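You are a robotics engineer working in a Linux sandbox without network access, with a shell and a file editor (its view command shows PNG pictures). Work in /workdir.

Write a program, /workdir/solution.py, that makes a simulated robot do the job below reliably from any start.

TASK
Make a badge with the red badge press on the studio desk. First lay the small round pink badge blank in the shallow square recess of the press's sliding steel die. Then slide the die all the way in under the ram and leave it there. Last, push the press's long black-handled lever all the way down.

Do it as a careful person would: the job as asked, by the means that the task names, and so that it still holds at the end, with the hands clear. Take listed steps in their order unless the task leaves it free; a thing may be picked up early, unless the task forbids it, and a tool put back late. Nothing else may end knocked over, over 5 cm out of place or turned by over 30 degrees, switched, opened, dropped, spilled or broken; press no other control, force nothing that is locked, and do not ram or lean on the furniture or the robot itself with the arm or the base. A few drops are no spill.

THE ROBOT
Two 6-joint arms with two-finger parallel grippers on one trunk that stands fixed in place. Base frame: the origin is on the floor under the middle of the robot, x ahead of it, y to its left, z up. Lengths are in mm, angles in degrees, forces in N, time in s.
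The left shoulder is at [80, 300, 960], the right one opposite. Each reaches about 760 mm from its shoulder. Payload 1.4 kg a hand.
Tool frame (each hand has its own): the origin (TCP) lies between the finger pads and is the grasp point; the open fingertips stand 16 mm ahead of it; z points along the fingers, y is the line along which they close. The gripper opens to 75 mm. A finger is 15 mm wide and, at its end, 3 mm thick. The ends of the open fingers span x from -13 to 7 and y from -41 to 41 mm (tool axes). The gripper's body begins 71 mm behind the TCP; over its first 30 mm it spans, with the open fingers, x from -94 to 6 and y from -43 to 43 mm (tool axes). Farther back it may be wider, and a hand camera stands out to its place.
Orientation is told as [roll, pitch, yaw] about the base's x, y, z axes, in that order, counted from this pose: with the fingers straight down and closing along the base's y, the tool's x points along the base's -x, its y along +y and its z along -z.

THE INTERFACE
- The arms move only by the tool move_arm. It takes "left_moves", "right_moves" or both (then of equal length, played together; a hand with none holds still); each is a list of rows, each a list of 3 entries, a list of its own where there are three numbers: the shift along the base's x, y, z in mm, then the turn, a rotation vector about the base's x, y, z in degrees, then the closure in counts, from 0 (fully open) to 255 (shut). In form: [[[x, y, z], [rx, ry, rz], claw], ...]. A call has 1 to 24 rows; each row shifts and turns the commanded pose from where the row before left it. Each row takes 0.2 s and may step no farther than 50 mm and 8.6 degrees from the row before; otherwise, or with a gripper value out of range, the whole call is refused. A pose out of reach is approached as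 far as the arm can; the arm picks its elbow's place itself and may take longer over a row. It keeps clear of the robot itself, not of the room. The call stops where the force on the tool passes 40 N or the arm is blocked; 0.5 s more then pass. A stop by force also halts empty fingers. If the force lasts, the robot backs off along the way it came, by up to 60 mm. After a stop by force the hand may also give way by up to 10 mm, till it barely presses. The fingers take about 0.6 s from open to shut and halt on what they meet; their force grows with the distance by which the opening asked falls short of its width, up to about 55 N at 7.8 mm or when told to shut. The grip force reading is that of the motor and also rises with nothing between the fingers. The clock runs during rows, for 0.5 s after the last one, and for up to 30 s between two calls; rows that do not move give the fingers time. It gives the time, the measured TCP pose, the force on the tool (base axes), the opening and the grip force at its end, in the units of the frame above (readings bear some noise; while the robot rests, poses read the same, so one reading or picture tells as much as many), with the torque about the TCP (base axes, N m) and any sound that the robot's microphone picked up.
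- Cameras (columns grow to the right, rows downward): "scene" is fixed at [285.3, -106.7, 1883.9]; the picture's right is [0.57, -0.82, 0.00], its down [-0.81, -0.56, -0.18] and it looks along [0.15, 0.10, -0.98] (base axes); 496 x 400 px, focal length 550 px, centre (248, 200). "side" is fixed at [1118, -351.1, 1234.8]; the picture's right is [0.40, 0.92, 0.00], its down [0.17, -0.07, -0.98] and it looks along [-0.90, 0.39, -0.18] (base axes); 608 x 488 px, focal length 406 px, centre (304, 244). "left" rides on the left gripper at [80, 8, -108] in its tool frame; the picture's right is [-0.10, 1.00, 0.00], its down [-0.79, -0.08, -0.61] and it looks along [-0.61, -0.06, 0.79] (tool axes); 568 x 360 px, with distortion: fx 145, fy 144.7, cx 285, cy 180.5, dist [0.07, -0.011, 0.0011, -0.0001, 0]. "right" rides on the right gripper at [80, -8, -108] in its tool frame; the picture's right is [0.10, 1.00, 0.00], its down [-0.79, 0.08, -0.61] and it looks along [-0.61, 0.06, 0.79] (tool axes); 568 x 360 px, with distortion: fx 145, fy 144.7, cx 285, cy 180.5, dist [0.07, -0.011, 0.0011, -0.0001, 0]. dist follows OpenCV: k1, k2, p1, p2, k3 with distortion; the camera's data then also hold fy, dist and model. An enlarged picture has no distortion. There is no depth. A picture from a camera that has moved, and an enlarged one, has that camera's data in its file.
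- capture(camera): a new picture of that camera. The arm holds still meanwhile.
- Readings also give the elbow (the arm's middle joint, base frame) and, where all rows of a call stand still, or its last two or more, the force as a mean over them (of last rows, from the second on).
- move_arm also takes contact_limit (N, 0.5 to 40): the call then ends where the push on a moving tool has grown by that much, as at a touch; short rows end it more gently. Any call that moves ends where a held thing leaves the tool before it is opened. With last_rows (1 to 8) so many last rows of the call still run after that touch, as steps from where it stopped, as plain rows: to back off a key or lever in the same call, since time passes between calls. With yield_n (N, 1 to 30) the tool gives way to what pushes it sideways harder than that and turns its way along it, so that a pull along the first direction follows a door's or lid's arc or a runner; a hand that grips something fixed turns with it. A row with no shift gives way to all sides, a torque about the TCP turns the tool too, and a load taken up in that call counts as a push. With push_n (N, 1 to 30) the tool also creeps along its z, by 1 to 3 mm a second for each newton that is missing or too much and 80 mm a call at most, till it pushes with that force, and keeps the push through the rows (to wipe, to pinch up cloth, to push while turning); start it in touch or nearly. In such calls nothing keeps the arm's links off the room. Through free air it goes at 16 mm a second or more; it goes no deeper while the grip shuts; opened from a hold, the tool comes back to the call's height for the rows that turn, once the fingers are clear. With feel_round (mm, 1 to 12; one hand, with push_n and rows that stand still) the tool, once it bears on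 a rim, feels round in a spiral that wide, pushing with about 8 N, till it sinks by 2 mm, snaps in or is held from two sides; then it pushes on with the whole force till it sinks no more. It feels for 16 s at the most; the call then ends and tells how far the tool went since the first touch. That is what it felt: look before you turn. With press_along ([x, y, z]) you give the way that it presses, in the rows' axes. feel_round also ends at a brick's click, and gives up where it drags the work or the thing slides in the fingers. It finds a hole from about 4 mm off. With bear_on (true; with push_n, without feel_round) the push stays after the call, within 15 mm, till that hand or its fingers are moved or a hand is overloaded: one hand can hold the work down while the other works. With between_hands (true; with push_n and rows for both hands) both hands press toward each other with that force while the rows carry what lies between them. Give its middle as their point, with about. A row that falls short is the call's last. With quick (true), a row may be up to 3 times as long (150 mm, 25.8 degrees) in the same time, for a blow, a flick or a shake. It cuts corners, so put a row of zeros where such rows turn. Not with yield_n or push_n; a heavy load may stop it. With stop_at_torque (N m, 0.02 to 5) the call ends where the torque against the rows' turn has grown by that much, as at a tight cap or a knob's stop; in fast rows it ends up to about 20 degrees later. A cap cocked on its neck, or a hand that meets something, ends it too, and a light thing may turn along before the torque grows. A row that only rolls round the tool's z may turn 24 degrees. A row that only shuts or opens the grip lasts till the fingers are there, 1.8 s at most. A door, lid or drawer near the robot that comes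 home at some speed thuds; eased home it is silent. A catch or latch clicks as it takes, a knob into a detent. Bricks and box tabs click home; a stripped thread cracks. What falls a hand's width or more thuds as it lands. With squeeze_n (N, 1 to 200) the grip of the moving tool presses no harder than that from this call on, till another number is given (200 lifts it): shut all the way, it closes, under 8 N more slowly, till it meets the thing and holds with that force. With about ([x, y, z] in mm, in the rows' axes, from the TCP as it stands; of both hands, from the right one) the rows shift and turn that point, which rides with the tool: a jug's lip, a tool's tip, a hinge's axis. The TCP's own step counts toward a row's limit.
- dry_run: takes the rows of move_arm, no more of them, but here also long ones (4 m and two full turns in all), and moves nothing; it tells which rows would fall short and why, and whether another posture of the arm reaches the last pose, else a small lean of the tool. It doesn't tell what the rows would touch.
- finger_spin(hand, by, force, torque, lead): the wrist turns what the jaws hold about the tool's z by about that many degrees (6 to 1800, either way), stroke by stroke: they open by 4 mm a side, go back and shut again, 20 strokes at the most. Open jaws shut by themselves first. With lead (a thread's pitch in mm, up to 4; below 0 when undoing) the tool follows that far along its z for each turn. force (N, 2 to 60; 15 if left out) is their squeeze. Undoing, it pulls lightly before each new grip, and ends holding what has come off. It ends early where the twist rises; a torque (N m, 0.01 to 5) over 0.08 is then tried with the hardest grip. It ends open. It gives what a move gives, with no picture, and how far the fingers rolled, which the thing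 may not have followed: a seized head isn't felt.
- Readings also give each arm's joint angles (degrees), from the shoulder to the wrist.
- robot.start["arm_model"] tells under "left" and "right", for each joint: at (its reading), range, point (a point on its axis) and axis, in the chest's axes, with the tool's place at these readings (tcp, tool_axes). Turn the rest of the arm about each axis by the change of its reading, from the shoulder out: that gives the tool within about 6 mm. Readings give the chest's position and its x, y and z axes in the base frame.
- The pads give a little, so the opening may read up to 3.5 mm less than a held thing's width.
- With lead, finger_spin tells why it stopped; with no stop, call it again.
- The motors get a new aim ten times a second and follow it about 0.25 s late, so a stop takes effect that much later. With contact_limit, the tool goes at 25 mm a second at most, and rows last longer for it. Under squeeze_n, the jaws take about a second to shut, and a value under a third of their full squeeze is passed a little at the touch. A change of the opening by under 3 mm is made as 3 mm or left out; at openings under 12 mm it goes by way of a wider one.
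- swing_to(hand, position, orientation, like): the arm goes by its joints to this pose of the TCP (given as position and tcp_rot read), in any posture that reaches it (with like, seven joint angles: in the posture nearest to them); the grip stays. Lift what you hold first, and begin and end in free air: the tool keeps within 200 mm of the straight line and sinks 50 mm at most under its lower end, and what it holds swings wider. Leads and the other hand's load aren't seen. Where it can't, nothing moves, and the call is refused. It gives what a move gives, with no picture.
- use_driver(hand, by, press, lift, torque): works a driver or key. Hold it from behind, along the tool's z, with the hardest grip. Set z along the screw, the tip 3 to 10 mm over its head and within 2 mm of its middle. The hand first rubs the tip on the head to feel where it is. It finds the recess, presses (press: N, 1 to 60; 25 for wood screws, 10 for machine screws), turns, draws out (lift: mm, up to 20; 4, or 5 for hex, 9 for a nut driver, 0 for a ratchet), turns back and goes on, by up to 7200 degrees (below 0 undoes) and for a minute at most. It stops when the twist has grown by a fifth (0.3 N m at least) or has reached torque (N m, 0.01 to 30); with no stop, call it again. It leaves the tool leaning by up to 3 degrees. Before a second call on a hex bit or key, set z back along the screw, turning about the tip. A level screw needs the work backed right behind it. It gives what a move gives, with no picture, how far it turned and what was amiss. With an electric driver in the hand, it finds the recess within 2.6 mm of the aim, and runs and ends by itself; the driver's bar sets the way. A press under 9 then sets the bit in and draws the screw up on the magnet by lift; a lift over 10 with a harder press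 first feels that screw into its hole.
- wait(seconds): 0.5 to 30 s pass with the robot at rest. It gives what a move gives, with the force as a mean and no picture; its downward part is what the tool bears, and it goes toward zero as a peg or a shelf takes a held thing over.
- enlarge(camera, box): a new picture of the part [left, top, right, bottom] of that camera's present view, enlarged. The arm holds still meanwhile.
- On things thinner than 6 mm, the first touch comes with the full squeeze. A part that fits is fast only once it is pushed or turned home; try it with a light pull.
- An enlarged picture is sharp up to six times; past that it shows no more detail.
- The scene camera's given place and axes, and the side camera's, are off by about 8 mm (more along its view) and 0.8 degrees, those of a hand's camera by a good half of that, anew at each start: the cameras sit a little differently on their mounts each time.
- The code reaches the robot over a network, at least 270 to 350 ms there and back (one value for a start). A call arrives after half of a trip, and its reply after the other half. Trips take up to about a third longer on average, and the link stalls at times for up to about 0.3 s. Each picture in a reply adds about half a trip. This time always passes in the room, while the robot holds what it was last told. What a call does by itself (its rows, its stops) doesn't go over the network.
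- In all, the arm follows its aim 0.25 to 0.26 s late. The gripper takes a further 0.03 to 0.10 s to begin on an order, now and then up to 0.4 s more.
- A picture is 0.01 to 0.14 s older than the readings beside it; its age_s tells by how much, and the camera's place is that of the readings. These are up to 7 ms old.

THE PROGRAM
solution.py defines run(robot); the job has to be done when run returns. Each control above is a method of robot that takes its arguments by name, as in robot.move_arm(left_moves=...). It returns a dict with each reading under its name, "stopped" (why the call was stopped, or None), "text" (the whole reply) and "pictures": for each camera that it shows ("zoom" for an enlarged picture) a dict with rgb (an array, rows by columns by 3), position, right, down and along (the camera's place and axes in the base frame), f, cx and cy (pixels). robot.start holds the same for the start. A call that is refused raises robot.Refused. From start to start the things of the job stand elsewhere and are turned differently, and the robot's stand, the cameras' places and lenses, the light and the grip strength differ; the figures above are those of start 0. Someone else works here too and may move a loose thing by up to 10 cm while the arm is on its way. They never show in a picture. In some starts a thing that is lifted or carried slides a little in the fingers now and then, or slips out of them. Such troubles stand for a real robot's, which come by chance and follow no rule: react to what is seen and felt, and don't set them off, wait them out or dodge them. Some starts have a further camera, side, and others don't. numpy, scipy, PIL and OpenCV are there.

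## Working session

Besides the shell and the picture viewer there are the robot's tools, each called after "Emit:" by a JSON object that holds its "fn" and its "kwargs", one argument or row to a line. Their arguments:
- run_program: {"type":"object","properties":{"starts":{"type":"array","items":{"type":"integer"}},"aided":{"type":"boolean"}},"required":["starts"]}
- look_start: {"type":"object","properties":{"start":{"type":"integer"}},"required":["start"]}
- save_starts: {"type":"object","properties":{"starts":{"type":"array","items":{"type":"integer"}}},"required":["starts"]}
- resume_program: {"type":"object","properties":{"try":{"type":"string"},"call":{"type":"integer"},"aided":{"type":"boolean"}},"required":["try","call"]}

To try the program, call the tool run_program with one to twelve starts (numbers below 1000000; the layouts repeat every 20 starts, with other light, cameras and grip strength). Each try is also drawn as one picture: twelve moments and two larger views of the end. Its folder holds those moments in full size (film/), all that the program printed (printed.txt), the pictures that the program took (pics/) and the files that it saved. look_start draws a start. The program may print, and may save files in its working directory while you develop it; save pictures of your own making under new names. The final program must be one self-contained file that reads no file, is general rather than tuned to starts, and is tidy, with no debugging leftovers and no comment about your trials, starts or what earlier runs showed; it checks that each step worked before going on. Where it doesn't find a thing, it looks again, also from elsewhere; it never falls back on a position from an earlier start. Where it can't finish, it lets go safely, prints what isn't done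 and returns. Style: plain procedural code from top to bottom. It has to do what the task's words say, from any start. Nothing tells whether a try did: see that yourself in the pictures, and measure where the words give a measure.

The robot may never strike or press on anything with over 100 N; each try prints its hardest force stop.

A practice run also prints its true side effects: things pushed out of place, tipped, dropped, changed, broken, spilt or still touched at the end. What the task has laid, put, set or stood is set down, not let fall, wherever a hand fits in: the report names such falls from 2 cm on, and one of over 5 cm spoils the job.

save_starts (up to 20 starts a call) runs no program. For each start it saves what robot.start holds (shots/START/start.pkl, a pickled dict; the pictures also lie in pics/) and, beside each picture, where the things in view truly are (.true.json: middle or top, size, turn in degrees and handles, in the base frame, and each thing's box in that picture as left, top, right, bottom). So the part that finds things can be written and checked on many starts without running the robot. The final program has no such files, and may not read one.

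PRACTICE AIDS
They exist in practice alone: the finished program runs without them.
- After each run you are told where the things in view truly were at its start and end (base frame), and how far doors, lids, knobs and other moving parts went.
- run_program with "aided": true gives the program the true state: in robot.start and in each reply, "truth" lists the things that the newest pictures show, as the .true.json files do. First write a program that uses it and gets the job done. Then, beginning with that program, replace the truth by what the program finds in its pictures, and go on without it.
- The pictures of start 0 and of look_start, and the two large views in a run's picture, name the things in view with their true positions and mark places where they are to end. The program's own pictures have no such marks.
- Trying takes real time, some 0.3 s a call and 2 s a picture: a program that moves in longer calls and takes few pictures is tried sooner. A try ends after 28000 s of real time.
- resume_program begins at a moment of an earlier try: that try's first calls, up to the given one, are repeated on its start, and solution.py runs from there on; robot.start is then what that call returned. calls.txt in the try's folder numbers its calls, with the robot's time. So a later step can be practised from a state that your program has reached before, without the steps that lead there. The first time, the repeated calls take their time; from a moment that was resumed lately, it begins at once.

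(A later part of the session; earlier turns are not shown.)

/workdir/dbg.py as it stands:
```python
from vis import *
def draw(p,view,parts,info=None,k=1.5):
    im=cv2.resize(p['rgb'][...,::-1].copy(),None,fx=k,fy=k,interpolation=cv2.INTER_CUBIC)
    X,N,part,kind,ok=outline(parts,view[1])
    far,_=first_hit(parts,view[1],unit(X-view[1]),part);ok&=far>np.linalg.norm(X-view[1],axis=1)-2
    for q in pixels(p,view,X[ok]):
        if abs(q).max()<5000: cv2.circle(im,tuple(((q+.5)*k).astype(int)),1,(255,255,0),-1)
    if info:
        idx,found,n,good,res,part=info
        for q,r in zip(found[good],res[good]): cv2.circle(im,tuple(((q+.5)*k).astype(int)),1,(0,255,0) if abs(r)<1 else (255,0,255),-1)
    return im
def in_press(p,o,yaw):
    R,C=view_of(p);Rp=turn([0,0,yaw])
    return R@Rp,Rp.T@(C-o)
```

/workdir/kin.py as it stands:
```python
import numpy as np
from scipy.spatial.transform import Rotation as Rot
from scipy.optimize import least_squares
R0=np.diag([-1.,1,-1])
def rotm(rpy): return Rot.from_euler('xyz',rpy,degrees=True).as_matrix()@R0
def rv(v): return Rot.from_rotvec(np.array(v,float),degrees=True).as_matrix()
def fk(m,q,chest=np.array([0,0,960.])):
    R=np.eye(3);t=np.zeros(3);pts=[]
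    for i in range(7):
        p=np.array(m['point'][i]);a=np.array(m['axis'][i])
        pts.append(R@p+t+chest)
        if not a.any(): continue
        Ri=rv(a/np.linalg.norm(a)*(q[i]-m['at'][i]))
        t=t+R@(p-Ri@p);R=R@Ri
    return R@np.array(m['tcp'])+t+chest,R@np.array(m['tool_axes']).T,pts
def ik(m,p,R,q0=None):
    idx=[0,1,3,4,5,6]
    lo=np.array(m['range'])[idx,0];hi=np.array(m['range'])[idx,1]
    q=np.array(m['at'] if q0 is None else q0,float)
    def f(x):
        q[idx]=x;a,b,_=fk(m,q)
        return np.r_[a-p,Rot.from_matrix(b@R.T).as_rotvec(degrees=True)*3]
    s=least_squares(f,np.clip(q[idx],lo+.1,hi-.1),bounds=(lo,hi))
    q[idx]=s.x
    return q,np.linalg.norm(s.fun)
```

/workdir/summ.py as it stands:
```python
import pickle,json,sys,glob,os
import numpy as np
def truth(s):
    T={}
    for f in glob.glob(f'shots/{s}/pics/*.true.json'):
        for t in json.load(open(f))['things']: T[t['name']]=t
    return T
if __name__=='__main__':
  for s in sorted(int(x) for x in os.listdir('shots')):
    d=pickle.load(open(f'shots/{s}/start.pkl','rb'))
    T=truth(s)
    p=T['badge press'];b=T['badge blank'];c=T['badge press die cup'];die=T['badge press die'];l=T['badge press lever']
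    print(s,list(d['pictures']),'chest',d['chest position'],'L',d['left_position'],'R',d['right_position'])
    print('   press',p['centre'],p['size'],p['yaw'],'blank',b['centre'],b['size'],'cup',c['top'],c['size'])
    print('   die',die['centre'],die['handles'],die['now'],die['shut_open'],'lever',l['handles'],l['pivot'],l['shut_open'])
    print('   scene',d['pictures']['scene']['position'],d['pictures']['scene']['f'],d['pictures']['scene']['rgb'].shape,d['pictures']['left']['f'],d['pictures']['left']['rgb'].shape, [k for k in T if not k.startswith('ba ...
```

View /workdir/pics/m.png

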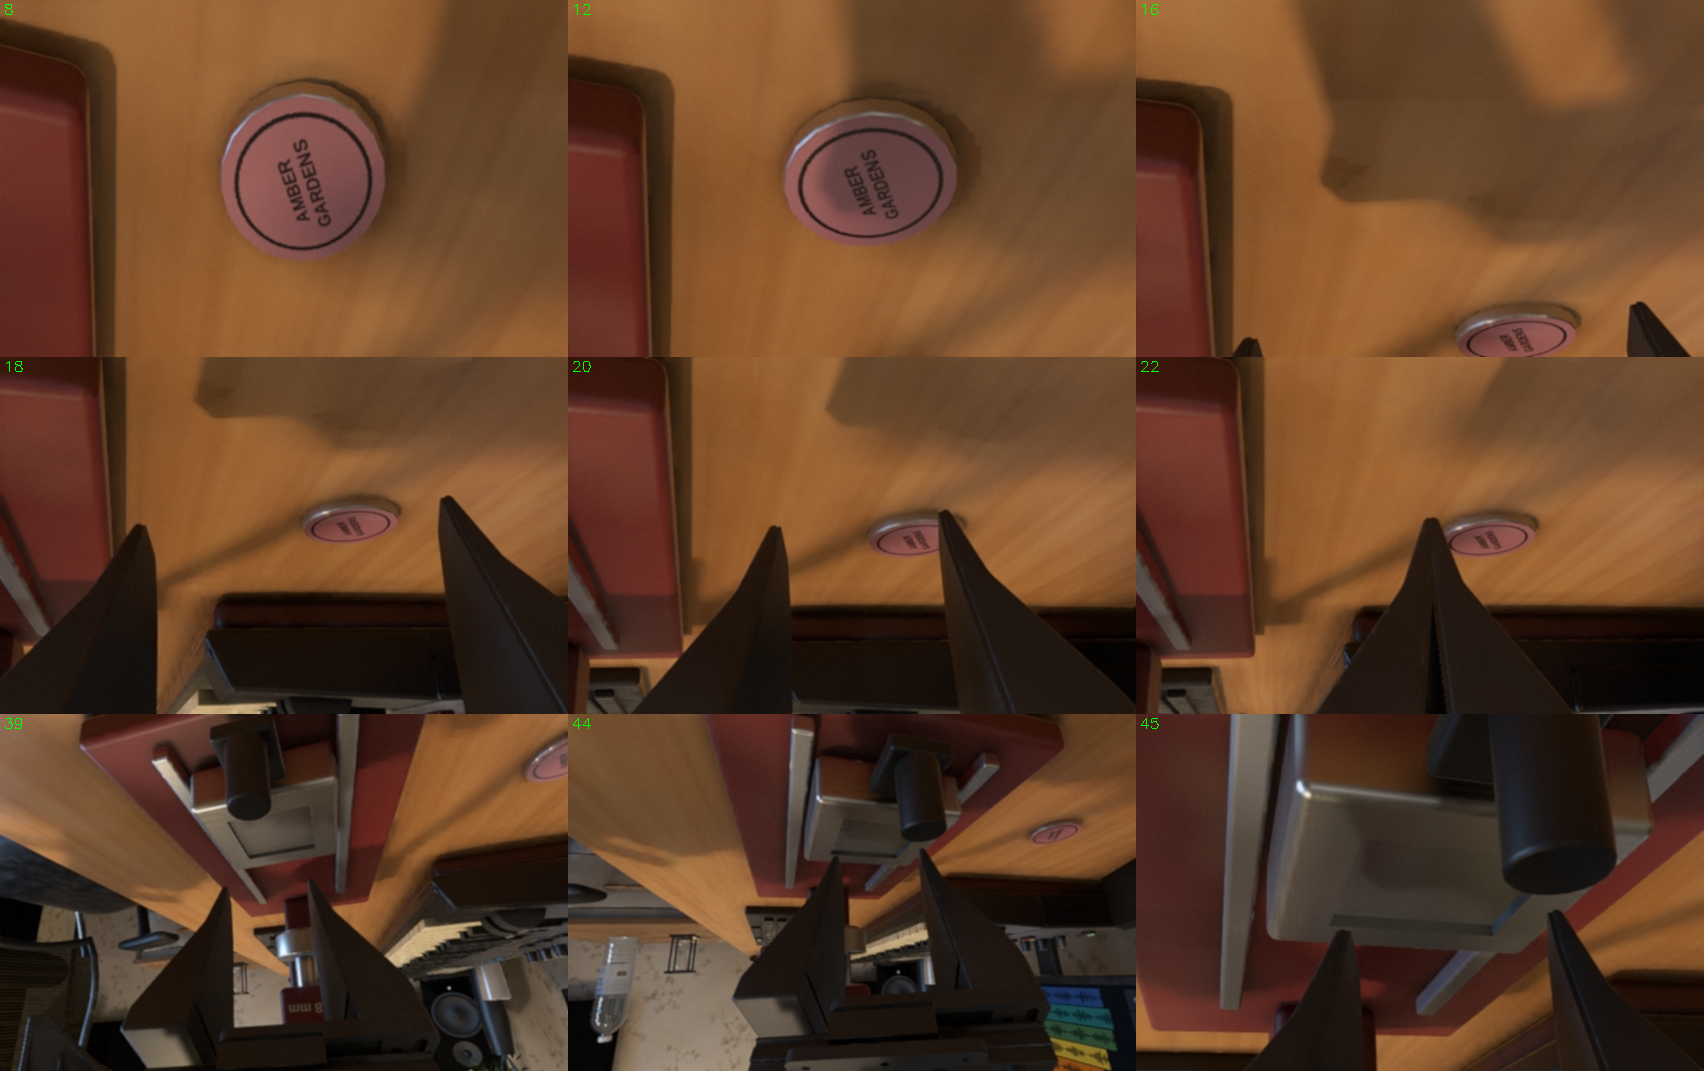

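```bash
cd /workdir && cat t3.py | head -30; cat > see.py <<'E'
"""Makes a badge: lays the blank in the die's recess, slides the die under the ram, pushes the lever down.

Lengths are in mm, angles in degrees, forces in N. A pose or frame is a pair (position, rotation matrix).
The press frame has its origin under the middle of the base, u along the slide, v to the left and z up.
"""
import cv2
import numpy as np
from scipy.optimize import least_squares
from scipy.spatial.transform import Rotation

UP = np.array([0., 0., 1.])
DOWNWARD = np.diag([-1., 1., -1.])

# The things of the job.
BLANK_RADIUS, BLANK_HEIGHT, RING_RADIUS = 19.5, 4., 15.72
DIE_U, DIE_TOP, DIE_TRAVEL = -80.15, 39.95, 115.
RECESS_DEPTH, RECESS_PLAY = 3., 1.1
KNOB_U, KNOB_TOP = -135.15, 61.9
PIVOT_U, PIVOT_Z, LEVER_LENGTH, LEVER_RISE = 102., 190., 231., 55.
RED, STEEL, BLACK, WOOD, NOTHING = range(5)

# The hand: the lowest corner of a forward-leaning fingertip, in tool axes, and the joints' stiffness in N mm/rad.
TIP = np.array([5., 0., 16.])
STIFFNESS = np.array([80e3, 80e3, 80e3, 10e3, 10e3, 10e3])


# ---------------------------------------------------------------- geometry

def turn(vector):
    return Rotation.from_rotvec(np.asarray(vector, float), degrees=True).as_matrix()


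def twist(rotation):
    return Rotation.from_matrix(rotation).as_rotvec(degrees=True)


def length(vector):
    return np.linalg.norm(vector, axis=-1)


def unit(vector):
    return vector / np.maximum(length(vector), 1e-9)[..., None]


def heading(vector):
    return np.degrees(np.arctan2(vector[1], vector[0]))


def tilt_to(normal):
    """The shortest rotation that takes the vertical to this normal."""
    return turn(unit(np.cross(UP, normal)) * np.degrees(np.arccos(np.clip(normal[2], -1, 1))))


def place(frame, points):
    return frame[0] + np.asarray(points, float) @ frame[1].T


def local(frame, points):
    return (np.asarray(points, float) - frame[0]) @ frame[1]


def circle(centre, normal, radius, angles):
    flat = np.c_[np.cos(angles), np.sin(angles), 0 * angles]
    return centre + np.multiply.outer(radius, flat @ tilt_to(normal).T)


# ---------------------------------------------------------------- pictures

def eye_of(picture):
    """The camera's pose; its axes are the picture's right, down and along."""
    u, _, vt = np.linalg.svd(np.array([picture['right'], picture['down'], picture['along']]).T)
    return np.array(picture['position'], float), u @ vt


def pixels(picture, eye, points):
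    seen = local(eye, points)
    xy = seen[..., :2] / np.maximum(seen[..., 2:], 1e-3)
    if 'dist' in picture:
        r2 = np.minimum((xy ** 2).sum(-1, keepdims=True), 6.)
        xy = xy * (1 + picture['dist'][0] * r2 + picture['dist'][1] * r2 ** 2)
    return xy * [picture['f'], picture.get('fy', picture['f'])] + [picture['cx'] - .5, picture['cy'] - .5]


def ray_of(picture, eye, pixel):
    """The line of sight through a pixel of a picture that has no distortion."""
    xy = (np.asarray(pixel) + .5 - [picture['cx'], picture['cy']]) / picture['f']
    return unit(eye[1] @ np.r_[xy, 1.])


def inside(picture, px, margin=2):
    rows, columns = picture['rgb'].shape[:2]
    return ((px > margin) & (px < np.array([columns, rows]) - 1 - margin)).all(-1)


def sample(image, px):
    grid = px.reshape(len(px), -1, 2).astype(np.float32)
    values = cv2.remap(image, grid[..., 0], grid[..., 1], cv2.INTER_LINEAR, borderMode=cv2.BORDER_REPLICATE)
    return values.reshape(px.shape[:-1])


def channels(picture):
    """Redness, in which the desk is neutral, and brightness."""
    rgb = picture['rgb'].astype(np.float32)
    return rgb @ np.float32([1, -2, 1]), rgb.mean(2)


def pinkness(rgb):
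    logs = np.log(rgb.astype(np.float32) + 5)
    red, blue = logs[..., 0] - logs[..., 1], logs[..., 2] - logs[..., 1]
    return np.clip(np.minimum(np.minimum(red - .15, .95 - red), blue + .48) / .16, 0, 1)


def top_view(picture, eye, image, height, corner, size, step):
    """The image laid out on a level plane; columns run along x and rows along y."""
    x, y = np.meshgrid(corner[0] + step * np.arange(size[0]), corner[1] + step * np.arange(size[1]))
    points = np.stack([x, y, np.full(x.shape, height)], -1)
    px = pixels(picture, eye, points)
    return sample(image, px) * (inside(picture, px, 0) & (unit(points - eye[0]) @ eye[1][:, 2] > .35))


# ---------------------------------------------------------------- seeing the press

def press_parts(slide):
    """Boxes (low corner, high corner, rounding, colour, outline points per edge) and upright posts."""
    die = DIE_U + slide
    boxes = [((-140, -75, 0), (140, 75, 16), 4, RED, (90, 50, 6)),
             ((-130.1, 36.4, 16), (70.5, 44.15, 24), 1, STEEL, (70, 3, 2)),
             ((-130.1, -44.15, 16), (70.5, -36.4, 24), 1, STEEL, (70, 3, 2)),
             ((die - 33.65, -33.65, 16), (die + 33.65, 33.65, DIE_TOP), 2, STEEL, (30, 30, 8)),
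             ((die - 62.05, -11.7, 28), (die - 33.65, 11.7, 38), 1.5, BLACK, (10, 8, 2)),
             ((81, -21.7, 16), (125, 21.7, 190), 4, RED, (8, 8, 30)),
             ((15.3, -21.9, 115.6), (85, 21.9, 150), 4, RED, (12, 8, 8))]
    posts = [(KNOB_U + slide, 7.8, 38, KNOB_TOP, BLACK), (35, 24, 60, 80, STEEL), (35, 8, 80, 180, STEEL)]
    return boxes, posts


def first_hit(parts, origin, rays, skip=-1):
    """Distance to, and colour of, the first part that each ray meets."""
    rays = np.where(np.abs(rays) < 1e-9, 1e-9, rays)
    far = np.where(rays[:, 2] < 0, -origin[2] / rays[:, 2], 1e6)
    colour = np.where(rays[:, 2] < 0, WOOD, NOTHING)
    spans = []
    for low, high, _, kind, _ in parts[0]:
        a, b = (low - origin) / rays, (high - origin) / rays
        spans.append((np.minimum(a, b).max(1), np.maximum(a, b).min(1), kind))
    for u, radius, bottom, top, kind in parts[1]:
        offset, square = origin[:2] - [u, 0], (rays[:, :2] ** 2).sum(1)
        middle = -rays[:, :2] @ offset / square
        half = np.sqrt(np.maximum(middle ** 2 - (offset @ offset - radius ** 2) / square, 0))
        a, b = (bottom - origin[2]) / rays[:, 2], (top - origin[2]) / rays[:, 2]
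        spans.append((np.maximum(middle - half, np.minimum(a, b)), np.minimum(middle + half, np.maximum(a, b)), kind))
    for number, (near, back, kind) in enumerate(spans):
        hit = (near < back) & (near > 0) & (near < far) & (skip != number)
        far, colour = np.where(hit, near, far), np.where(hit, kind, colour)
    return far, colour


def outline(parts, origin):
    """Points on the parts' outlines as seen from origin, with outward normals, part numbers and colours."""
    pieces = []

    def add(points, normals, number, kind, keep):
        pieces.append((points[keep], normals[keep], np.full(keep.sum(), number), np.full(keep.sum(), kind)))

    for number, (low, high, rounding, kind, counts) in enumerate(parts[0]):
        ends = {-1: np.array(low) + rounding, 1: np.array(high) - rounding}
        for axis, a, b in ((0, 1, 2), (1, 0, 2), (2, 0, 1)):
            for side_a, side_b in ((-1, -1), (-1, 1), (1, -1), (1, 1)):
                if kind == STEEL and (axis == 2 or side_b < 0 or origin[2] < high[2]):
                    continue
                points = np.linspace(ends[-1], ends[1], 2 * counts[axis] + 1)[1::2]
                points[:, a], points[:, b] = ends[side_a][a], ends[side_b][b]
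                normals = unit(np.cross(np.eye(3)[axis], points - origin))
                normals *= np.sign(normals[:, a] * side_a + normals[:, b] * side_b)[:, None]
                keep = (normals[:, a] * side_a >= 0) & (normals[:, b] * side_b >= 0)
                add(points + rounding * normals, normals, number, kind, keep)
    u, radius, bottom, top, kind = parts[1][0]
    towards = (origin - [u, 0, 0]) * [1, 1, 0]
    sine = min(radius / length(towards), 1)
    for side in (-1, 1):
        normal = unit(towards) * sine + side * np.cross(UP, unit(towards)) * np.sqrt(1 - sine ** 2)
        points = np.linspace([u, 0, bottom + 3], [u, 0, top - 3], 10) + radius * normal
        add(points, np.tile(normal, (10, 1)), len(parts[0]), kind, np.ones(10, bool))
    radial = circle(0, UP, 1., np.linspace(0, 2 * np.pi, 24, endpoint=False))
    points = [u, 0, top - 1] + (radius - 1) * radial
    normals = unit(np.cross(np.cross(UP, radial), points - origin))
    normals *= np.sign((normals * (radial + UP)).sum(1))[:, None]
    add(points + normals, normals, len(parts[0]), kind, ((normals * radial).sum(1) >= 0) & (normals[:, 2] >= 0))
    return [np.concatenate(column) for column in zip(*pieces)]


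def visible_edges(picture, eye, parts):
    """The outline points in view, their normals, and what changes outward: 1 redder, -1 less red, 2 brighter."""
    points, normals, numbers, kinds = outline(parts, eye[0])
    px = pixels(picture, eye, points)
    keep = inside(picture, px, 4) & (unit(points - eye[0]) @ eye[1][:, 2] > .3)
    if 'hidden' in picture:
        keep &= sample(picture['hidden'], px) < .5
    behind = []
    for offset in (-1.5, 0, 1.5, 3):
        far, colour = first_hit(parts, eye[0], unit(points + offset * normals - eye[0]), numbers)
        keep &= far > length(points - eye[0]) - 2
        behind.append(colour)
    back = behind[2]
    change = np.select([(kinds != RED) & (back == RED), (kinds == RED) & (back == WOOD),
                        (kinds == BLACK) & ((back == STEEL) | (back == WOOD))], [1, -1, 2])
    keep &= (behind[1] == back) & (behind[3] == back) & (change != 0)
    return points[keep], normals[keep], change[keep]


def trace_edges(picture, eye, points, normals, change, reach):
    """Where the picture shows each edge within reach pixels, the direction across it, and whether it does."""
    red, light = channels(picture)
    px = pixels(picture, eye, points)
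    along = unit(pixels(picture, eye, points + .2 * np.cross(normals, unit(points - eye[0]))) - px)
    across = along[:, ::-1] * [1, -1]
    across *= np.sign((across * (pixels(picture, eye, points + .2 * normals) - px)).sum(1))[:, None]
    steps = np.arange(-reach - 3, reach + 3.01, .5)
    grid = (px[:, None, None] + steps[:, None, None] * across[:, None, None]
            + np.arange(-2, 3)[:, None] * along[:, None, None])
    profile = np.where((change == 2)[:, None], sample(light, grid).mean(2),
                       sample(red, grid).mean(2) * np.sign(change)[:, None])
    taps = np.arange(-6, 7) * .5
    kernel = taps * np.exp(-taps ** 2 / 2.88)
    slope = cv2.filter2D(profile.astype(np.float32), -1, np.float32(kernel / (kernel @ taps))[None])[:, 6:-6]
    steps = steps[6:-6]
    best = np.argmax(slope * np.exp(-.5 * (steps / reach) ** 2), 1)
    peak = np.clip(best, 1, len(steps) - 2)
    a, b, c = (slope[np.arange(len(peak)), peak + k] for k in (-1, 0, 1))
    offset = steps[peak] + .5 * np.clip((a - c) / np.minimum(2 * (a - 2 * b + c), -1e-6), -1, 1)
    return px + offset[:, None] * across, across, (best == peak) & (b > 2.5)


def aim_at_press(picture, eye, parts, span):
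    """Turns the camera by up to span degrees so that the model lies best on the picture."""
    points, normals, change = visible_edges(picture, eye, parts)
    points, normals, change = points[change != 2], normals[change != 2], change[change != 2]
    if len(points) < 20:
        return eye
    red, light = channels(picture)
    distance = np.median(length(points - eye[0]))
    image = cv2.GaussianBlur(red / (light + 25), (0, 0), max(1.5 * picture['f'] / distance, .7))
    pairs = np.stack([points + 3 * normals, points - 3 * normals], 1)
    angles = np.arange(-span, span + .01, np.degrees(2.5 / distance))
    best = (-1, eye)
    for spin in Rotation.from_rotvec([(a, b, c) for a in angles for b in angles for c in (-5, -2.5, 0, 2.5, 5)],
                                     degrees=True).as_matrix():
        px = pixels(picture, (eye[0], eye[1] @ spin), pairs)
        values = sample(image, px)
        score = (np.tanh(3 * (values[:, 0] - values[:, 1]) * change) * inside(picture, px).all(1)).mean()
        if score > best[0]:
            best = (score, (eye[0], eye[1] @ spin))
    return best[1]


def fit_press(picture, camera, frame, slide, reaches, span=0, level=0.):
    """Fits the press's model to a picture, from a first guess. Returns its frame and the share of edges that fit."""
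    parts = press_parts(slide)
    eye = local(frame, camera[0]), frame[1].T @ camera[1]
    if span:
        eye = aim_at_press(picture, eye, parts, span)
    share = 0.
    for reach in reaches:
        points, normals, change = visible_edges(picture, eye, parts)
        if len(points) < 40:
            return frame, 0.
        found, across, good = trace_edges(picture, eye, points, normals, change, reach)
        pivot = points.mean(0)

        def shifted(x):
            spin = turn(x[:3])
            return pivot + spin @ (eye[0] - pivot) + x[3:], spin @ eye[1]

        def misses(x):
            trial = shifted(x)
            gaps = ((pixels(picture, trial, points[good]) - found[good]) * across[good]).sum(1)
            slant = np.degrees(camera[1] @ trial[1].T @ UP)[:2]
            return np.r_[gaps, .3 * x, np.tile(slant * level, 20)]

        fit = least_squares(misses, np.zeros(6), loss='cauchy', f_scale=max(reach / 6, .5))
        eye = shifted(fit.x)
        share = (np.abs(fit.fun[:good.sum()]) < 1).sum() / len(points)
    rotation = camera[1] @ eye[1].T
    return (camera[0] - rotation @ eye[0], rotation), share


def press_guesses(picture):
    """Frames in which the red base, with the steel die on it, matches a picture from afar; the best come first."""
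    red, light = channels(picture)
    image = np.clip((red / (light + 25) - .25) / .3, 0, 1)
    step, corner = 5., np.array([0., -900.])
    x, y = np.meshgrid(*[step * np.arange(-36, 37)] * 2)
    matches = []
    for height in np.arange(650., 851., 40.):
        top = top_view(picture, eye_of(picture), image, height + 20, corner, (220, 360), step)
        for yaw in range(-180, 180, 5):
            u, v, _ = np.tensordot(turn([0, 0, -yaw]), [x, y, 0 * x], 1)
            pattern = np.select([(abs(u - DIE_U) < 38) & (abs(v) < 44), (abs(u) < 140) & (abs(v) < 75),
                                 (abs(u) < 165) & (abs(v) < 100)], [-1.5, 1., -1.])
            scores = cv2.filter2D(top, -1, np.float32(pattern))
            row, column = np.unravel_index(scores.argmax(), scores.shape)
            matches.append((scores.max(), np.r_[corner + step * np.array([column, row]), height], yaw))
    matches.sort(key=lambda match: -match[0])
    frames = []
    for _, origin, yaw in matches:
        rotation = turn([0, 0, yaw])
        if all(length(origin - other[0]) > 35 or rotation[:, 0] @ other[1][:, 0] < .9 for other in frames):
            frames.append((origin, rotation))
        if len(frames) == 8:
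            break
    return frames


def press_from_afar(picture):
    """The press's frame from a fixed camera's picture, and the share of its edges that fit."""
    fits = [fit_press(picture, eye_of(picture), guess, 0., (5, 4, 3, 2), level=1.) for guess in press_guesses(picture)]
    return max(fits, key=lambda fit: fit[1])


# ---------------------------------------------------------------- seeing the blank

def blank_guesses(picture, eye, height, count=3):
    """Places at this height where a pink patch of the blank's size shows; the best come first."""
    step, corner = 3., np.array([100., -750.])
    top = top_view(picture, eye, pinkness(picture['rgb']), height, corner, (270, 500), step)
    radius = np.hypot(*np.meshgrid(*[step * np.arange(-13, 14)] * 2))
    disc, rim = radius < 17, (radius > 25) & (radius < 38)
    scores = cv2.filter2D(top, -1, np.float32(disc / disc.sum() - rim / rim.sum()))
    guesses = []
    while len(guesses) < count and scores.max() > .15:
        row, column = np.unravel_index(scores.argmax(), scores.shape)
        guesses.append(np.r_[corner + step * np.array([column, row]), height])
        cv2.circle(scores, (int(column), int(row)), 14, 0, -1)
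    return guesses


def match_ring(picture, eye, centre, normal, slant):
    """Searches an enlarged picture for the blank's printed ring, at about this distance and within this slant."""
    distance = local(eye, centre)[2]
    size = RING_RADIUS * picture['f'] / distance
    kernel = cv2.getStructuringElement(cv2.MORPH_ELLIPSE, (int(size / 10) * 2 + 3,) * 2)
    rgb = cv2.GaussianBlur(picture['rgb'].astype(np.float32), (0, 0), .8)
    ground = cv2.morphologyEx(rgb, cv2.MORPH_CLOSE, kernel)
    dark = np.clip((ground - rgb)[..., 0] / (ground[..., 0] + 10) - .03, 0, .15) / .15 * pinkness(ground)
    shrink = min(24 / size, 1)
    dark = cv2.resize(cv2.dilate(dark, np.ones((int(1.5 / shrink),) * 2)), None, fx=shrink, fy=shrink,
                      interpolation=cv2.INTER_AREA)
    dark = cv2.GaussianBlur(dark, (0, 0), .6)
    angles = np.linspace(0, 2 * np.pi, 90, endpoint=False)
    tilts = np.arange(-slant, slant + .01, 4.)
    best = (-1,)
    for scale in (.85, .92, 1., 1.08, 1.17):
        for trial in [turn([a, b, 0]) @ normal for a in tilts for b in tilts]:
            ring = pixels(picture, eye, circle(centre, trial, RING_RADIUS * scale, angles))
            cells = np.clip(np.rint((ring - pixels(picture, eye, centre)) * shrink), -40, 40).astype(int) + 40
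            pattern = np.zeros((81, 81), np.float32)
            np.add.at(pattern, (cells[:, 1], cells[:, 0]), 1 / len(angles))
            scores = cv2.filter2D(dark, -1, pattern, borderType=cv2.BORDER_CONSTANT)
            if scores.max() > best[0]:
                best = (scores.max(), np.unravel_index(scores.argmax(), scores.shape)[::-1], scale, trial)
    _, cell, scale, trial = best
    ray = ray_of(picture, eye, (np.array(cell) + .5) / shrink - .5)
    spin = Rotation.align_vectors([ray], [unit(centre - eye[0])])[0].as_matrix()
    return eye[0] + ray * length(centre - eye[0]) / scale, spin @ trial


def fit_ring(picture, eye, centre, normal, firm=.02):
    """Fits the printed ring. Returns the middle of the blank's top, its normal and the share of the ring that fits."""
    red = picture['rgb'][..., 0].astype(np.float32)
    angles = np.linspace(0, 2 * np.pi, 120, endpoint=False)
    rows, first = np.arange(len(angles)), normal
    for reach in (2.5, 2., 1.5, 1.):
        radii = RING_RADIUS + np.arange(-reach - 1.5, reach + 1.51, .1)
        grid = pixels(picture, eye, circle(centre, normal, radii, angles)).transpose(1, 0, 2)
        profile = cv2.GaussianBlur(sample(red, grid), (0, 0), 3, sigmaY=.7)
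        beside = np.minimum(profile[:, :-30], profile[:, 30:])
        depth = (beside - profile[:, 15:-15]) / (beside + 10)
        dip = np.argmax(depth, 1) + 15
        dip += np.argmin(profile[rows[:, None], dip[:, None] + np.arange(-4, 5)], 1) - 4
        a, b, c = (profile[rows, dip + k] for k in (-2, 0, 2))
        radius = radii[dip] + .2 * np.clip((a - c) / np.maximum(2 * (a - 2 * b + c), 1e-6), -1, 1)
        good = (depth.max(1) > .05) & inside(picture, grid).all(1)
        if good.sum() < 20:
            return centre, normal, 0.
        found = pixels(picture, eye, centre + radius[:, None] * circle(0, normal, 1., angles))[good]
        along = unit(pixels(picture, eye, circle(centre, normal, RING_RADIUS, angles[good] + .01))
                     - pixels(picture, eye, circle(centre, normal, RING_RADIUS, angles[good])))

        def misses(x):
            trial = turn([x[3], x[4], 0]) @ normal
            gaps = pixels(picture, eye, circle(centre + x[:3], trial, RING_RADIUS, angles[good])) - found
            return np.r_[gaps[:, 0] * along[:, 1] - gaps[:, 1] * along[:, 0],
                         np.degrees(trial - first) * firm, x[:3] * .02]

        fit = least_squares(misses, np.zeros(5), loss='cauchy', f_scale=max(reach - .6, .4))
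        centre, normal = centre + fit.x[:3], turn([fit.x[3], fit.x[4], 0]) @ normal
    return centre, normal, (np.abs(fit.fun[:-6]) < .8).sum() / len(angles)


def find_tips(picture, eye, tool, width):
    """The pixels of the two fingertips, which show dark against what lies beyond them; None if they don't."""
    red = cv2.GaussianBlur(picture['rgb'][..., 0].astype(np.float32), (0, 0), .8)
    tips = [TIP + [0, side * (width / 2 + 1.3), 0] for side in (-1, 1)]
    expected = pixels(picture, eye, place(tool, tips))
    across = unit(expected[1] - expected[0])
    scale = length(expected[1] - expected[0]) / (width + 2.6)
    ahead = across[::-1] * [1, -1]
    ahead *= np.sign(ahead @ (expected.mean(0) - pixels(picture, eye, place(tool, [-10, 0, -10]))))
    px = np.stack(np.meshgrid(np.arange(red.shape[1]), np.arange(red.shape[0])), -1)
    found = []
    for guess in expected:
        forward, sideways = (px - guess) @ ahead / scale, (px - guess) @ across / scale
        window = (np.abs(sideways) < 18) & (forward > -22) & (forward < 14)
        if window.sum() < 500:
            return None
        dark, bright = np.percentile(red[window & (forward < 0)], 4), np.median(red[window & (forward > -5)])
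        if bright < 1.6 * dark:
            return None
        count, labels, stats, _ = cv2.connectedComponentsWithStats(np.uint8(window & (red < .65 * dark + .35 * bright)))
        finger = labels == 1 + np.argmax(stats[1:, cv2.CC_STAT_AREA])
        end = forward[finger].max()
        apex = finger & (forward > end - 1.2)
        if end > 13 or np.ptp(sideways[apex]) > 5:
            return None
        found.append(guess + scale * (end * ahead + sideways[apex].mean() * across))
    return np.array(found)
E
cat > t7.py <<'E'
import pickle,time
from see import *
from summ import truth
for s in range(20):
    d=pickle.load(open(f'shots/{s}/start.pkl','rb'));T=truth(s);p=d['pictures']['scene']
    t=time.time();G=press_guesses(p)
    fits=[fit_press(p,eye_of(p),g,0.,(5,4,3,2),level=1.) for g in G]
    f,sh=max(fits,key=lambda f:f[1])
    c=np.array(T['badge press']['centre']);c[2]=745;yaw=T['badge press']['yaw']+90
    b=np.array(T['badge blank']['centre'])
    print(s,round(time.time()-t,1),(f[0]-c).round(0),twist(f[1]@turn([0,0,-yaw])).round(1),[round(float(x[1]),2) for x in fits],[(g-b)[:2].round(0).astype(int).tolist() for g in blank_guesses(p,eye_of(p),f[0][2]+4)])
E
python3 t7.py
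```

```text
import pickle
from dbg import *
from kin import fk,ik,rotm,rv
np.set_printoptions(suppress=True,linewidth=200)
L=pickle.load(open('runs/006_start0/log.pkl','rb'));m=L[0]['r']['arm_model']['left']
o=np.array([558.6,-134.3,745]);Rp=rv([0,0,-45])
c=np.array(L[88]['r']['left_position']);R=rotm(L[88]['r']['left_tcp_rot'])
for l in L[92:103]:
    if l['kind']!='move':continue
    c=c+l['d'];r=l['r'];q=np.array(r['left_joint angles']);qc,e=ik(m,c,R,q)
    p,_,pts=fk(m,q);F=np.array(r['left_contact_force']);M=np.array(r['left_ft_torque']);ax=rv([0,0,-q[0]])@[0,1,0]
    print((qc-q)[[1,3,4]].round(1),[round(float((np.cross(p-pts[i],F)/1000+M)@ax),2) for i in(1,3,4)])
v=None;acc=np.zeros(3);rows={}
for l in L:
    if l['kind']=='fine': acc+=l['d']
    if l['kind']=='zoom' and l['tag'] in('plain','dither','same'):
        p=l['r']['pictures']['zoom'];v0=in_press(p,o,-45);parts=press_parts()
        v,sc=coarse(p,v0,parts,5) if v is None else (v,0)
        v,q,info=refine(p,v,parts,[12,8,5,3])
        tip=np.array([0,0,16.]);r=l['state'];tr=Rp.T@(r['left_position']+rotm(r['left_tcp_rot'])@tip-o)
        tt=v[1]+v[0].T@v0[0]@(tr-v0[1])
        rows.setdefault(l['tag'],[]).append(np.r_[tr-Rp.T@acc,tt-tr,q,Rotation.from_matrix(v[0].T@v0[0]).as_rotvec(degrees=True)])
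for k,a in rows.items(): print(k);print(np.round(a,2));print('sd',np.std(a[1:],0).round(2))
0 1.9 [  4.  20. -13.] [ 0.1 -0.1  0.3] [0.95, 0.95, 0.95, 0.95, 0.95, 0.95, 0.16, 0.35] [[3, 21], [-123, -114], [-90, -147]]
1 1.9 [ 1. -2. -5.] [-0.3  0.  -0.3] [0.92, 0.92, 0.92, 0.92, 0.92, 0.92, 0.25, 0.34] [[2, -3], [-34, -225], [-4, -255]]
2 1.9 [  5.   3. -10.] [ 0.1 -0.2  0.1] [0.8, 0.8, 0.8, 0.8, 0.8, 0.8, 0.18, 0.19] [[4, 7], [163, -77], [52, -197]]
3 2.0 [ 4. 12. -1.] [ 0. -0.  0.] [0.91, 0.91, 0.91, 0.91, 0.91, 0.91, 0.15, 0.1] [[2, 12], [-94, -141], [-58, -177]]
4 1.9 [ 1.  8. -9.] [-0.1  0.1  0.3] [0.93, 0.94, 0.93, 0.93, 0.93, 0.94, 0.61, 0.6] [[1, 6], [73, -183], [121, -228]]
5 2.0 [ 6. -3. -1.] [ 0.1 -0.1  0.7] [0.98, 0.98, 0.98, 0.98, 0.5, 0.17, 0.98, 0.21] [[4, -3], [-116, -249], [-29, -162]]
6 1.9 [  3.  -2. -14.] [-0.4 -0.1 -0. ] [0.92, 0.92, 0.92, 0.92, 0.92, 0.92, 0.25, 0.24] [[3, -2], [-114, -218], [-75, -257]]
7 1.9 [ 16.  -3. -13.] [ 0.1 -0.3  0.2] [0.87, 0.87, 0.87, 0.87, 0.86, 0.87, 0.23, 0.29] [[12, -3], [-147, -237], [-27, -180]]
8 1.9 [-10.   6. -14.] [-0.   0.3  0.1] [0.82, 0.82, 0.82, 0.81, 0.82, 0.82, 0.12, 0.22] [[-11, 9], [-26, -105], [70, -81]]
9 1.9 [-15.   3.  -6.] [ 0.2  0.1 -0.3] [0.91, 0.91, 0.91, 0.91, 0.91, 0.53, 0.14, 0.18] [[-12, 3], [-39, -285], [-93, -231]]
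10 2.0 [ 4. -5. 12.] [-0.  -0.1 -0.5] [0.94, 0.94, 0.94, 0.94, 0.94, 0.94, 0.18, 0.15] [[10, -3], [31, -261], [106, -162]]
11 1.9 [34. -5. 13.] [-0.3 -0.1  0.3] [0.91, 0.91, 0.91, 0.91, 0.91, 0.91, 0.35, 0.35] [[30, -4], [-93, -277], [-57, -313]]
12 2.0 [12.  5.  5.] [ 0.  -0.4  0.4] [0.92, 0.92, 0.92, 0.92, 0.92, 0.92, 0.72, 0.72] [[9, 3], [-156, -129], [-114, -171]]
13 1.9 [-1.  9. -8.] [-0.  -0.   0.4] [0.94, 0.94, 0.94, 0.94, 0.94, 0.94, 0.35, 0.35] [[-2, 11], [-146, -196], [-113, -226]]
14 2.0 [5. 1. 5.] [ 0.1 -0.1  0.7] [0.9, 0.9, 0.9, 0.9, 0.9, 0.41, 0.18, 0.48] [[4, 1], [-38, -206], [-2, -242]]
15 1.9 [  5.   6. -16.] [0.1 0.2 0.2] [0.99, 0.99, 0.99, 0.99, 0.99, 0.99, 0.33, 0.33] [[5, 7], [-115, -239], [-82, -269]]
16 2.0 [17. 10. -0.] [ 0.1  0.1 -0.4] [0.93, 0.93, 0.93, 0.93, 0.93, 0.93, 0.26, 0.35] [[23, 13], [23, -203], [-97, -257]]
17 2.0 [  1. -11. -16.] [-0.8  0.   0.6] [0.98, 0.98, 0.99, 0.98, 0.98, 0.98, 0.37, 0.36] [[-4, -14], [-103, -221], [-70, -251]]
18 2.1 [ -6. -23.  -6.] [-0.2  0.1  0.9] [0.44, 0.45, 0.47, 0.11, 0.91, 0.91, 0.17, 0.11] [[-11, -24], [154, -330], [-98, -243]]
19 2.0 [ 2.  5. -1.] [-0.   0.   0.7] [0.94, 0.94, 0.94, 0.94, 0.94, 0.94, 0.36, 0.36] [[-1, 3], [-94, -177], [-61, -210]]
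```

```bash
cd /workdir && cat > t8.py <<'E'
import pickle,time
from see import *
np.set_printoptions(suppress=True,linewidth=200)
L=pickle.load(open('runs/005_start0/log.pkl','rb'))
def tool(r): return np.array(r['left_position']),Rotation.from_euler('xyz',r['left_tcp_rot'],degrees=True).as_matrix()@DOWNWARD
for i in (1,2,3,8,12,16,18,20,22,39,44):
    l=L[i];p=l['r']['pictures']['zoom'];e=eye_of(p);B={t['name']:t for t in l['state']['truth']}.get('badge blank')
    if B is None: B={t['name']:t for t in l['r']['truth']}['badge blank']
    b=np.array(B['centre'])+[0,0,2]
    t=time.time();c,n=match_ring(p,e,b,UP,8);t1=time.time();c2,n2,sh=fit_ring(p,e,c,n)
    print(i,round(p['f']),round(t1-t,2),round(time.time()-t1,2),(c-b).round(1),(c2-b).round(1),np.degrees(n2[:2]).round(1),round(sh,2))
    if i in(16,18,20):
        T=tool(l['state']);w=l['state']['left_gripper_width'];f=find_tips(p,e,T,w)
        if f is not None:
            X=place(T,[TIP+[0,s*(w/2+1.3),0] for s in(-1,1)])
            s=least_squares(lambda x:(pixels(p,(e[0]+T[1]@x,e[1]),X)-f).ravel(),np.zeros(3))
            print('   tips',w,f.round(1).tolist(),s.x.round(2),s.fun.round(2))
E
python3 t8.py
```

```text
1 1427 1.2 0.02 [-0.6 19.2  2.5] [  2.7  21.7 -12.4] [-0.4 -0.7] 1.0
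2 2748 0.37 0.03 [ -82.6  -74.6 -127.5] [ -78.9  -73.2 -147.3] [15.7  4.8] 0.37
3 3281 0.28 0.02 [-0.7 19.   2.5] [ 2.1 21.3 -9.7] [-0.2 -0.6] 1.0
8 742 0.2 0.02 [2.7 3.  0.6] [ 4.5  1.8 -2.8] [ 1.  -0.4] 1.0
12 732 0.2 0.02 [2.4 3.4 0.4] [ 5.   1.5 -2.5] [ 1.  -0.3] 1.0
16 732 0.25 0.02 [-0.3  1.2 -1.9] [ 5.5 -1.4 -4.3] [ 1.  -0.2] 0.72
18 579 0.32 0.02 [ 0.1  1.4 -1.3] [ 5.7 -1.5 -4.4] [ 1.  -0.2] 1.0
   tips 74.9 [[113.9, 162.0], [446.7, 139.1]] [-5.6   0.7   8.94] [ 0.22  2.65 -0.22 -2.55]
20 579 0.32 0.02 [16.4 -7.6 -9.5] [11.8 -5.8 -7.4] [0.3 0.1] 0.71
   tips 40.2 [[205.7, 168.9], [375.8, 153.0]] [ 0.63 -1.67 -0.01] [-0.07 -0.86  0.07  0.85]
22 579 0.32 0.02 [16.5 -7.5 -9.4] [ 5.1 -2.5 -4.2] [ 1.  -0.2] 0.9
39 294 0.68 0.0 [ -60.  -227.6  138.1] [ -60.  -227.6  138.1] [-9.8 25.2] 0.0
44 294 0.75 0.0 [  33.4 -169.   158.9] [  33.4 -169.   158.9] [-23.1   5.2] 0.0
```

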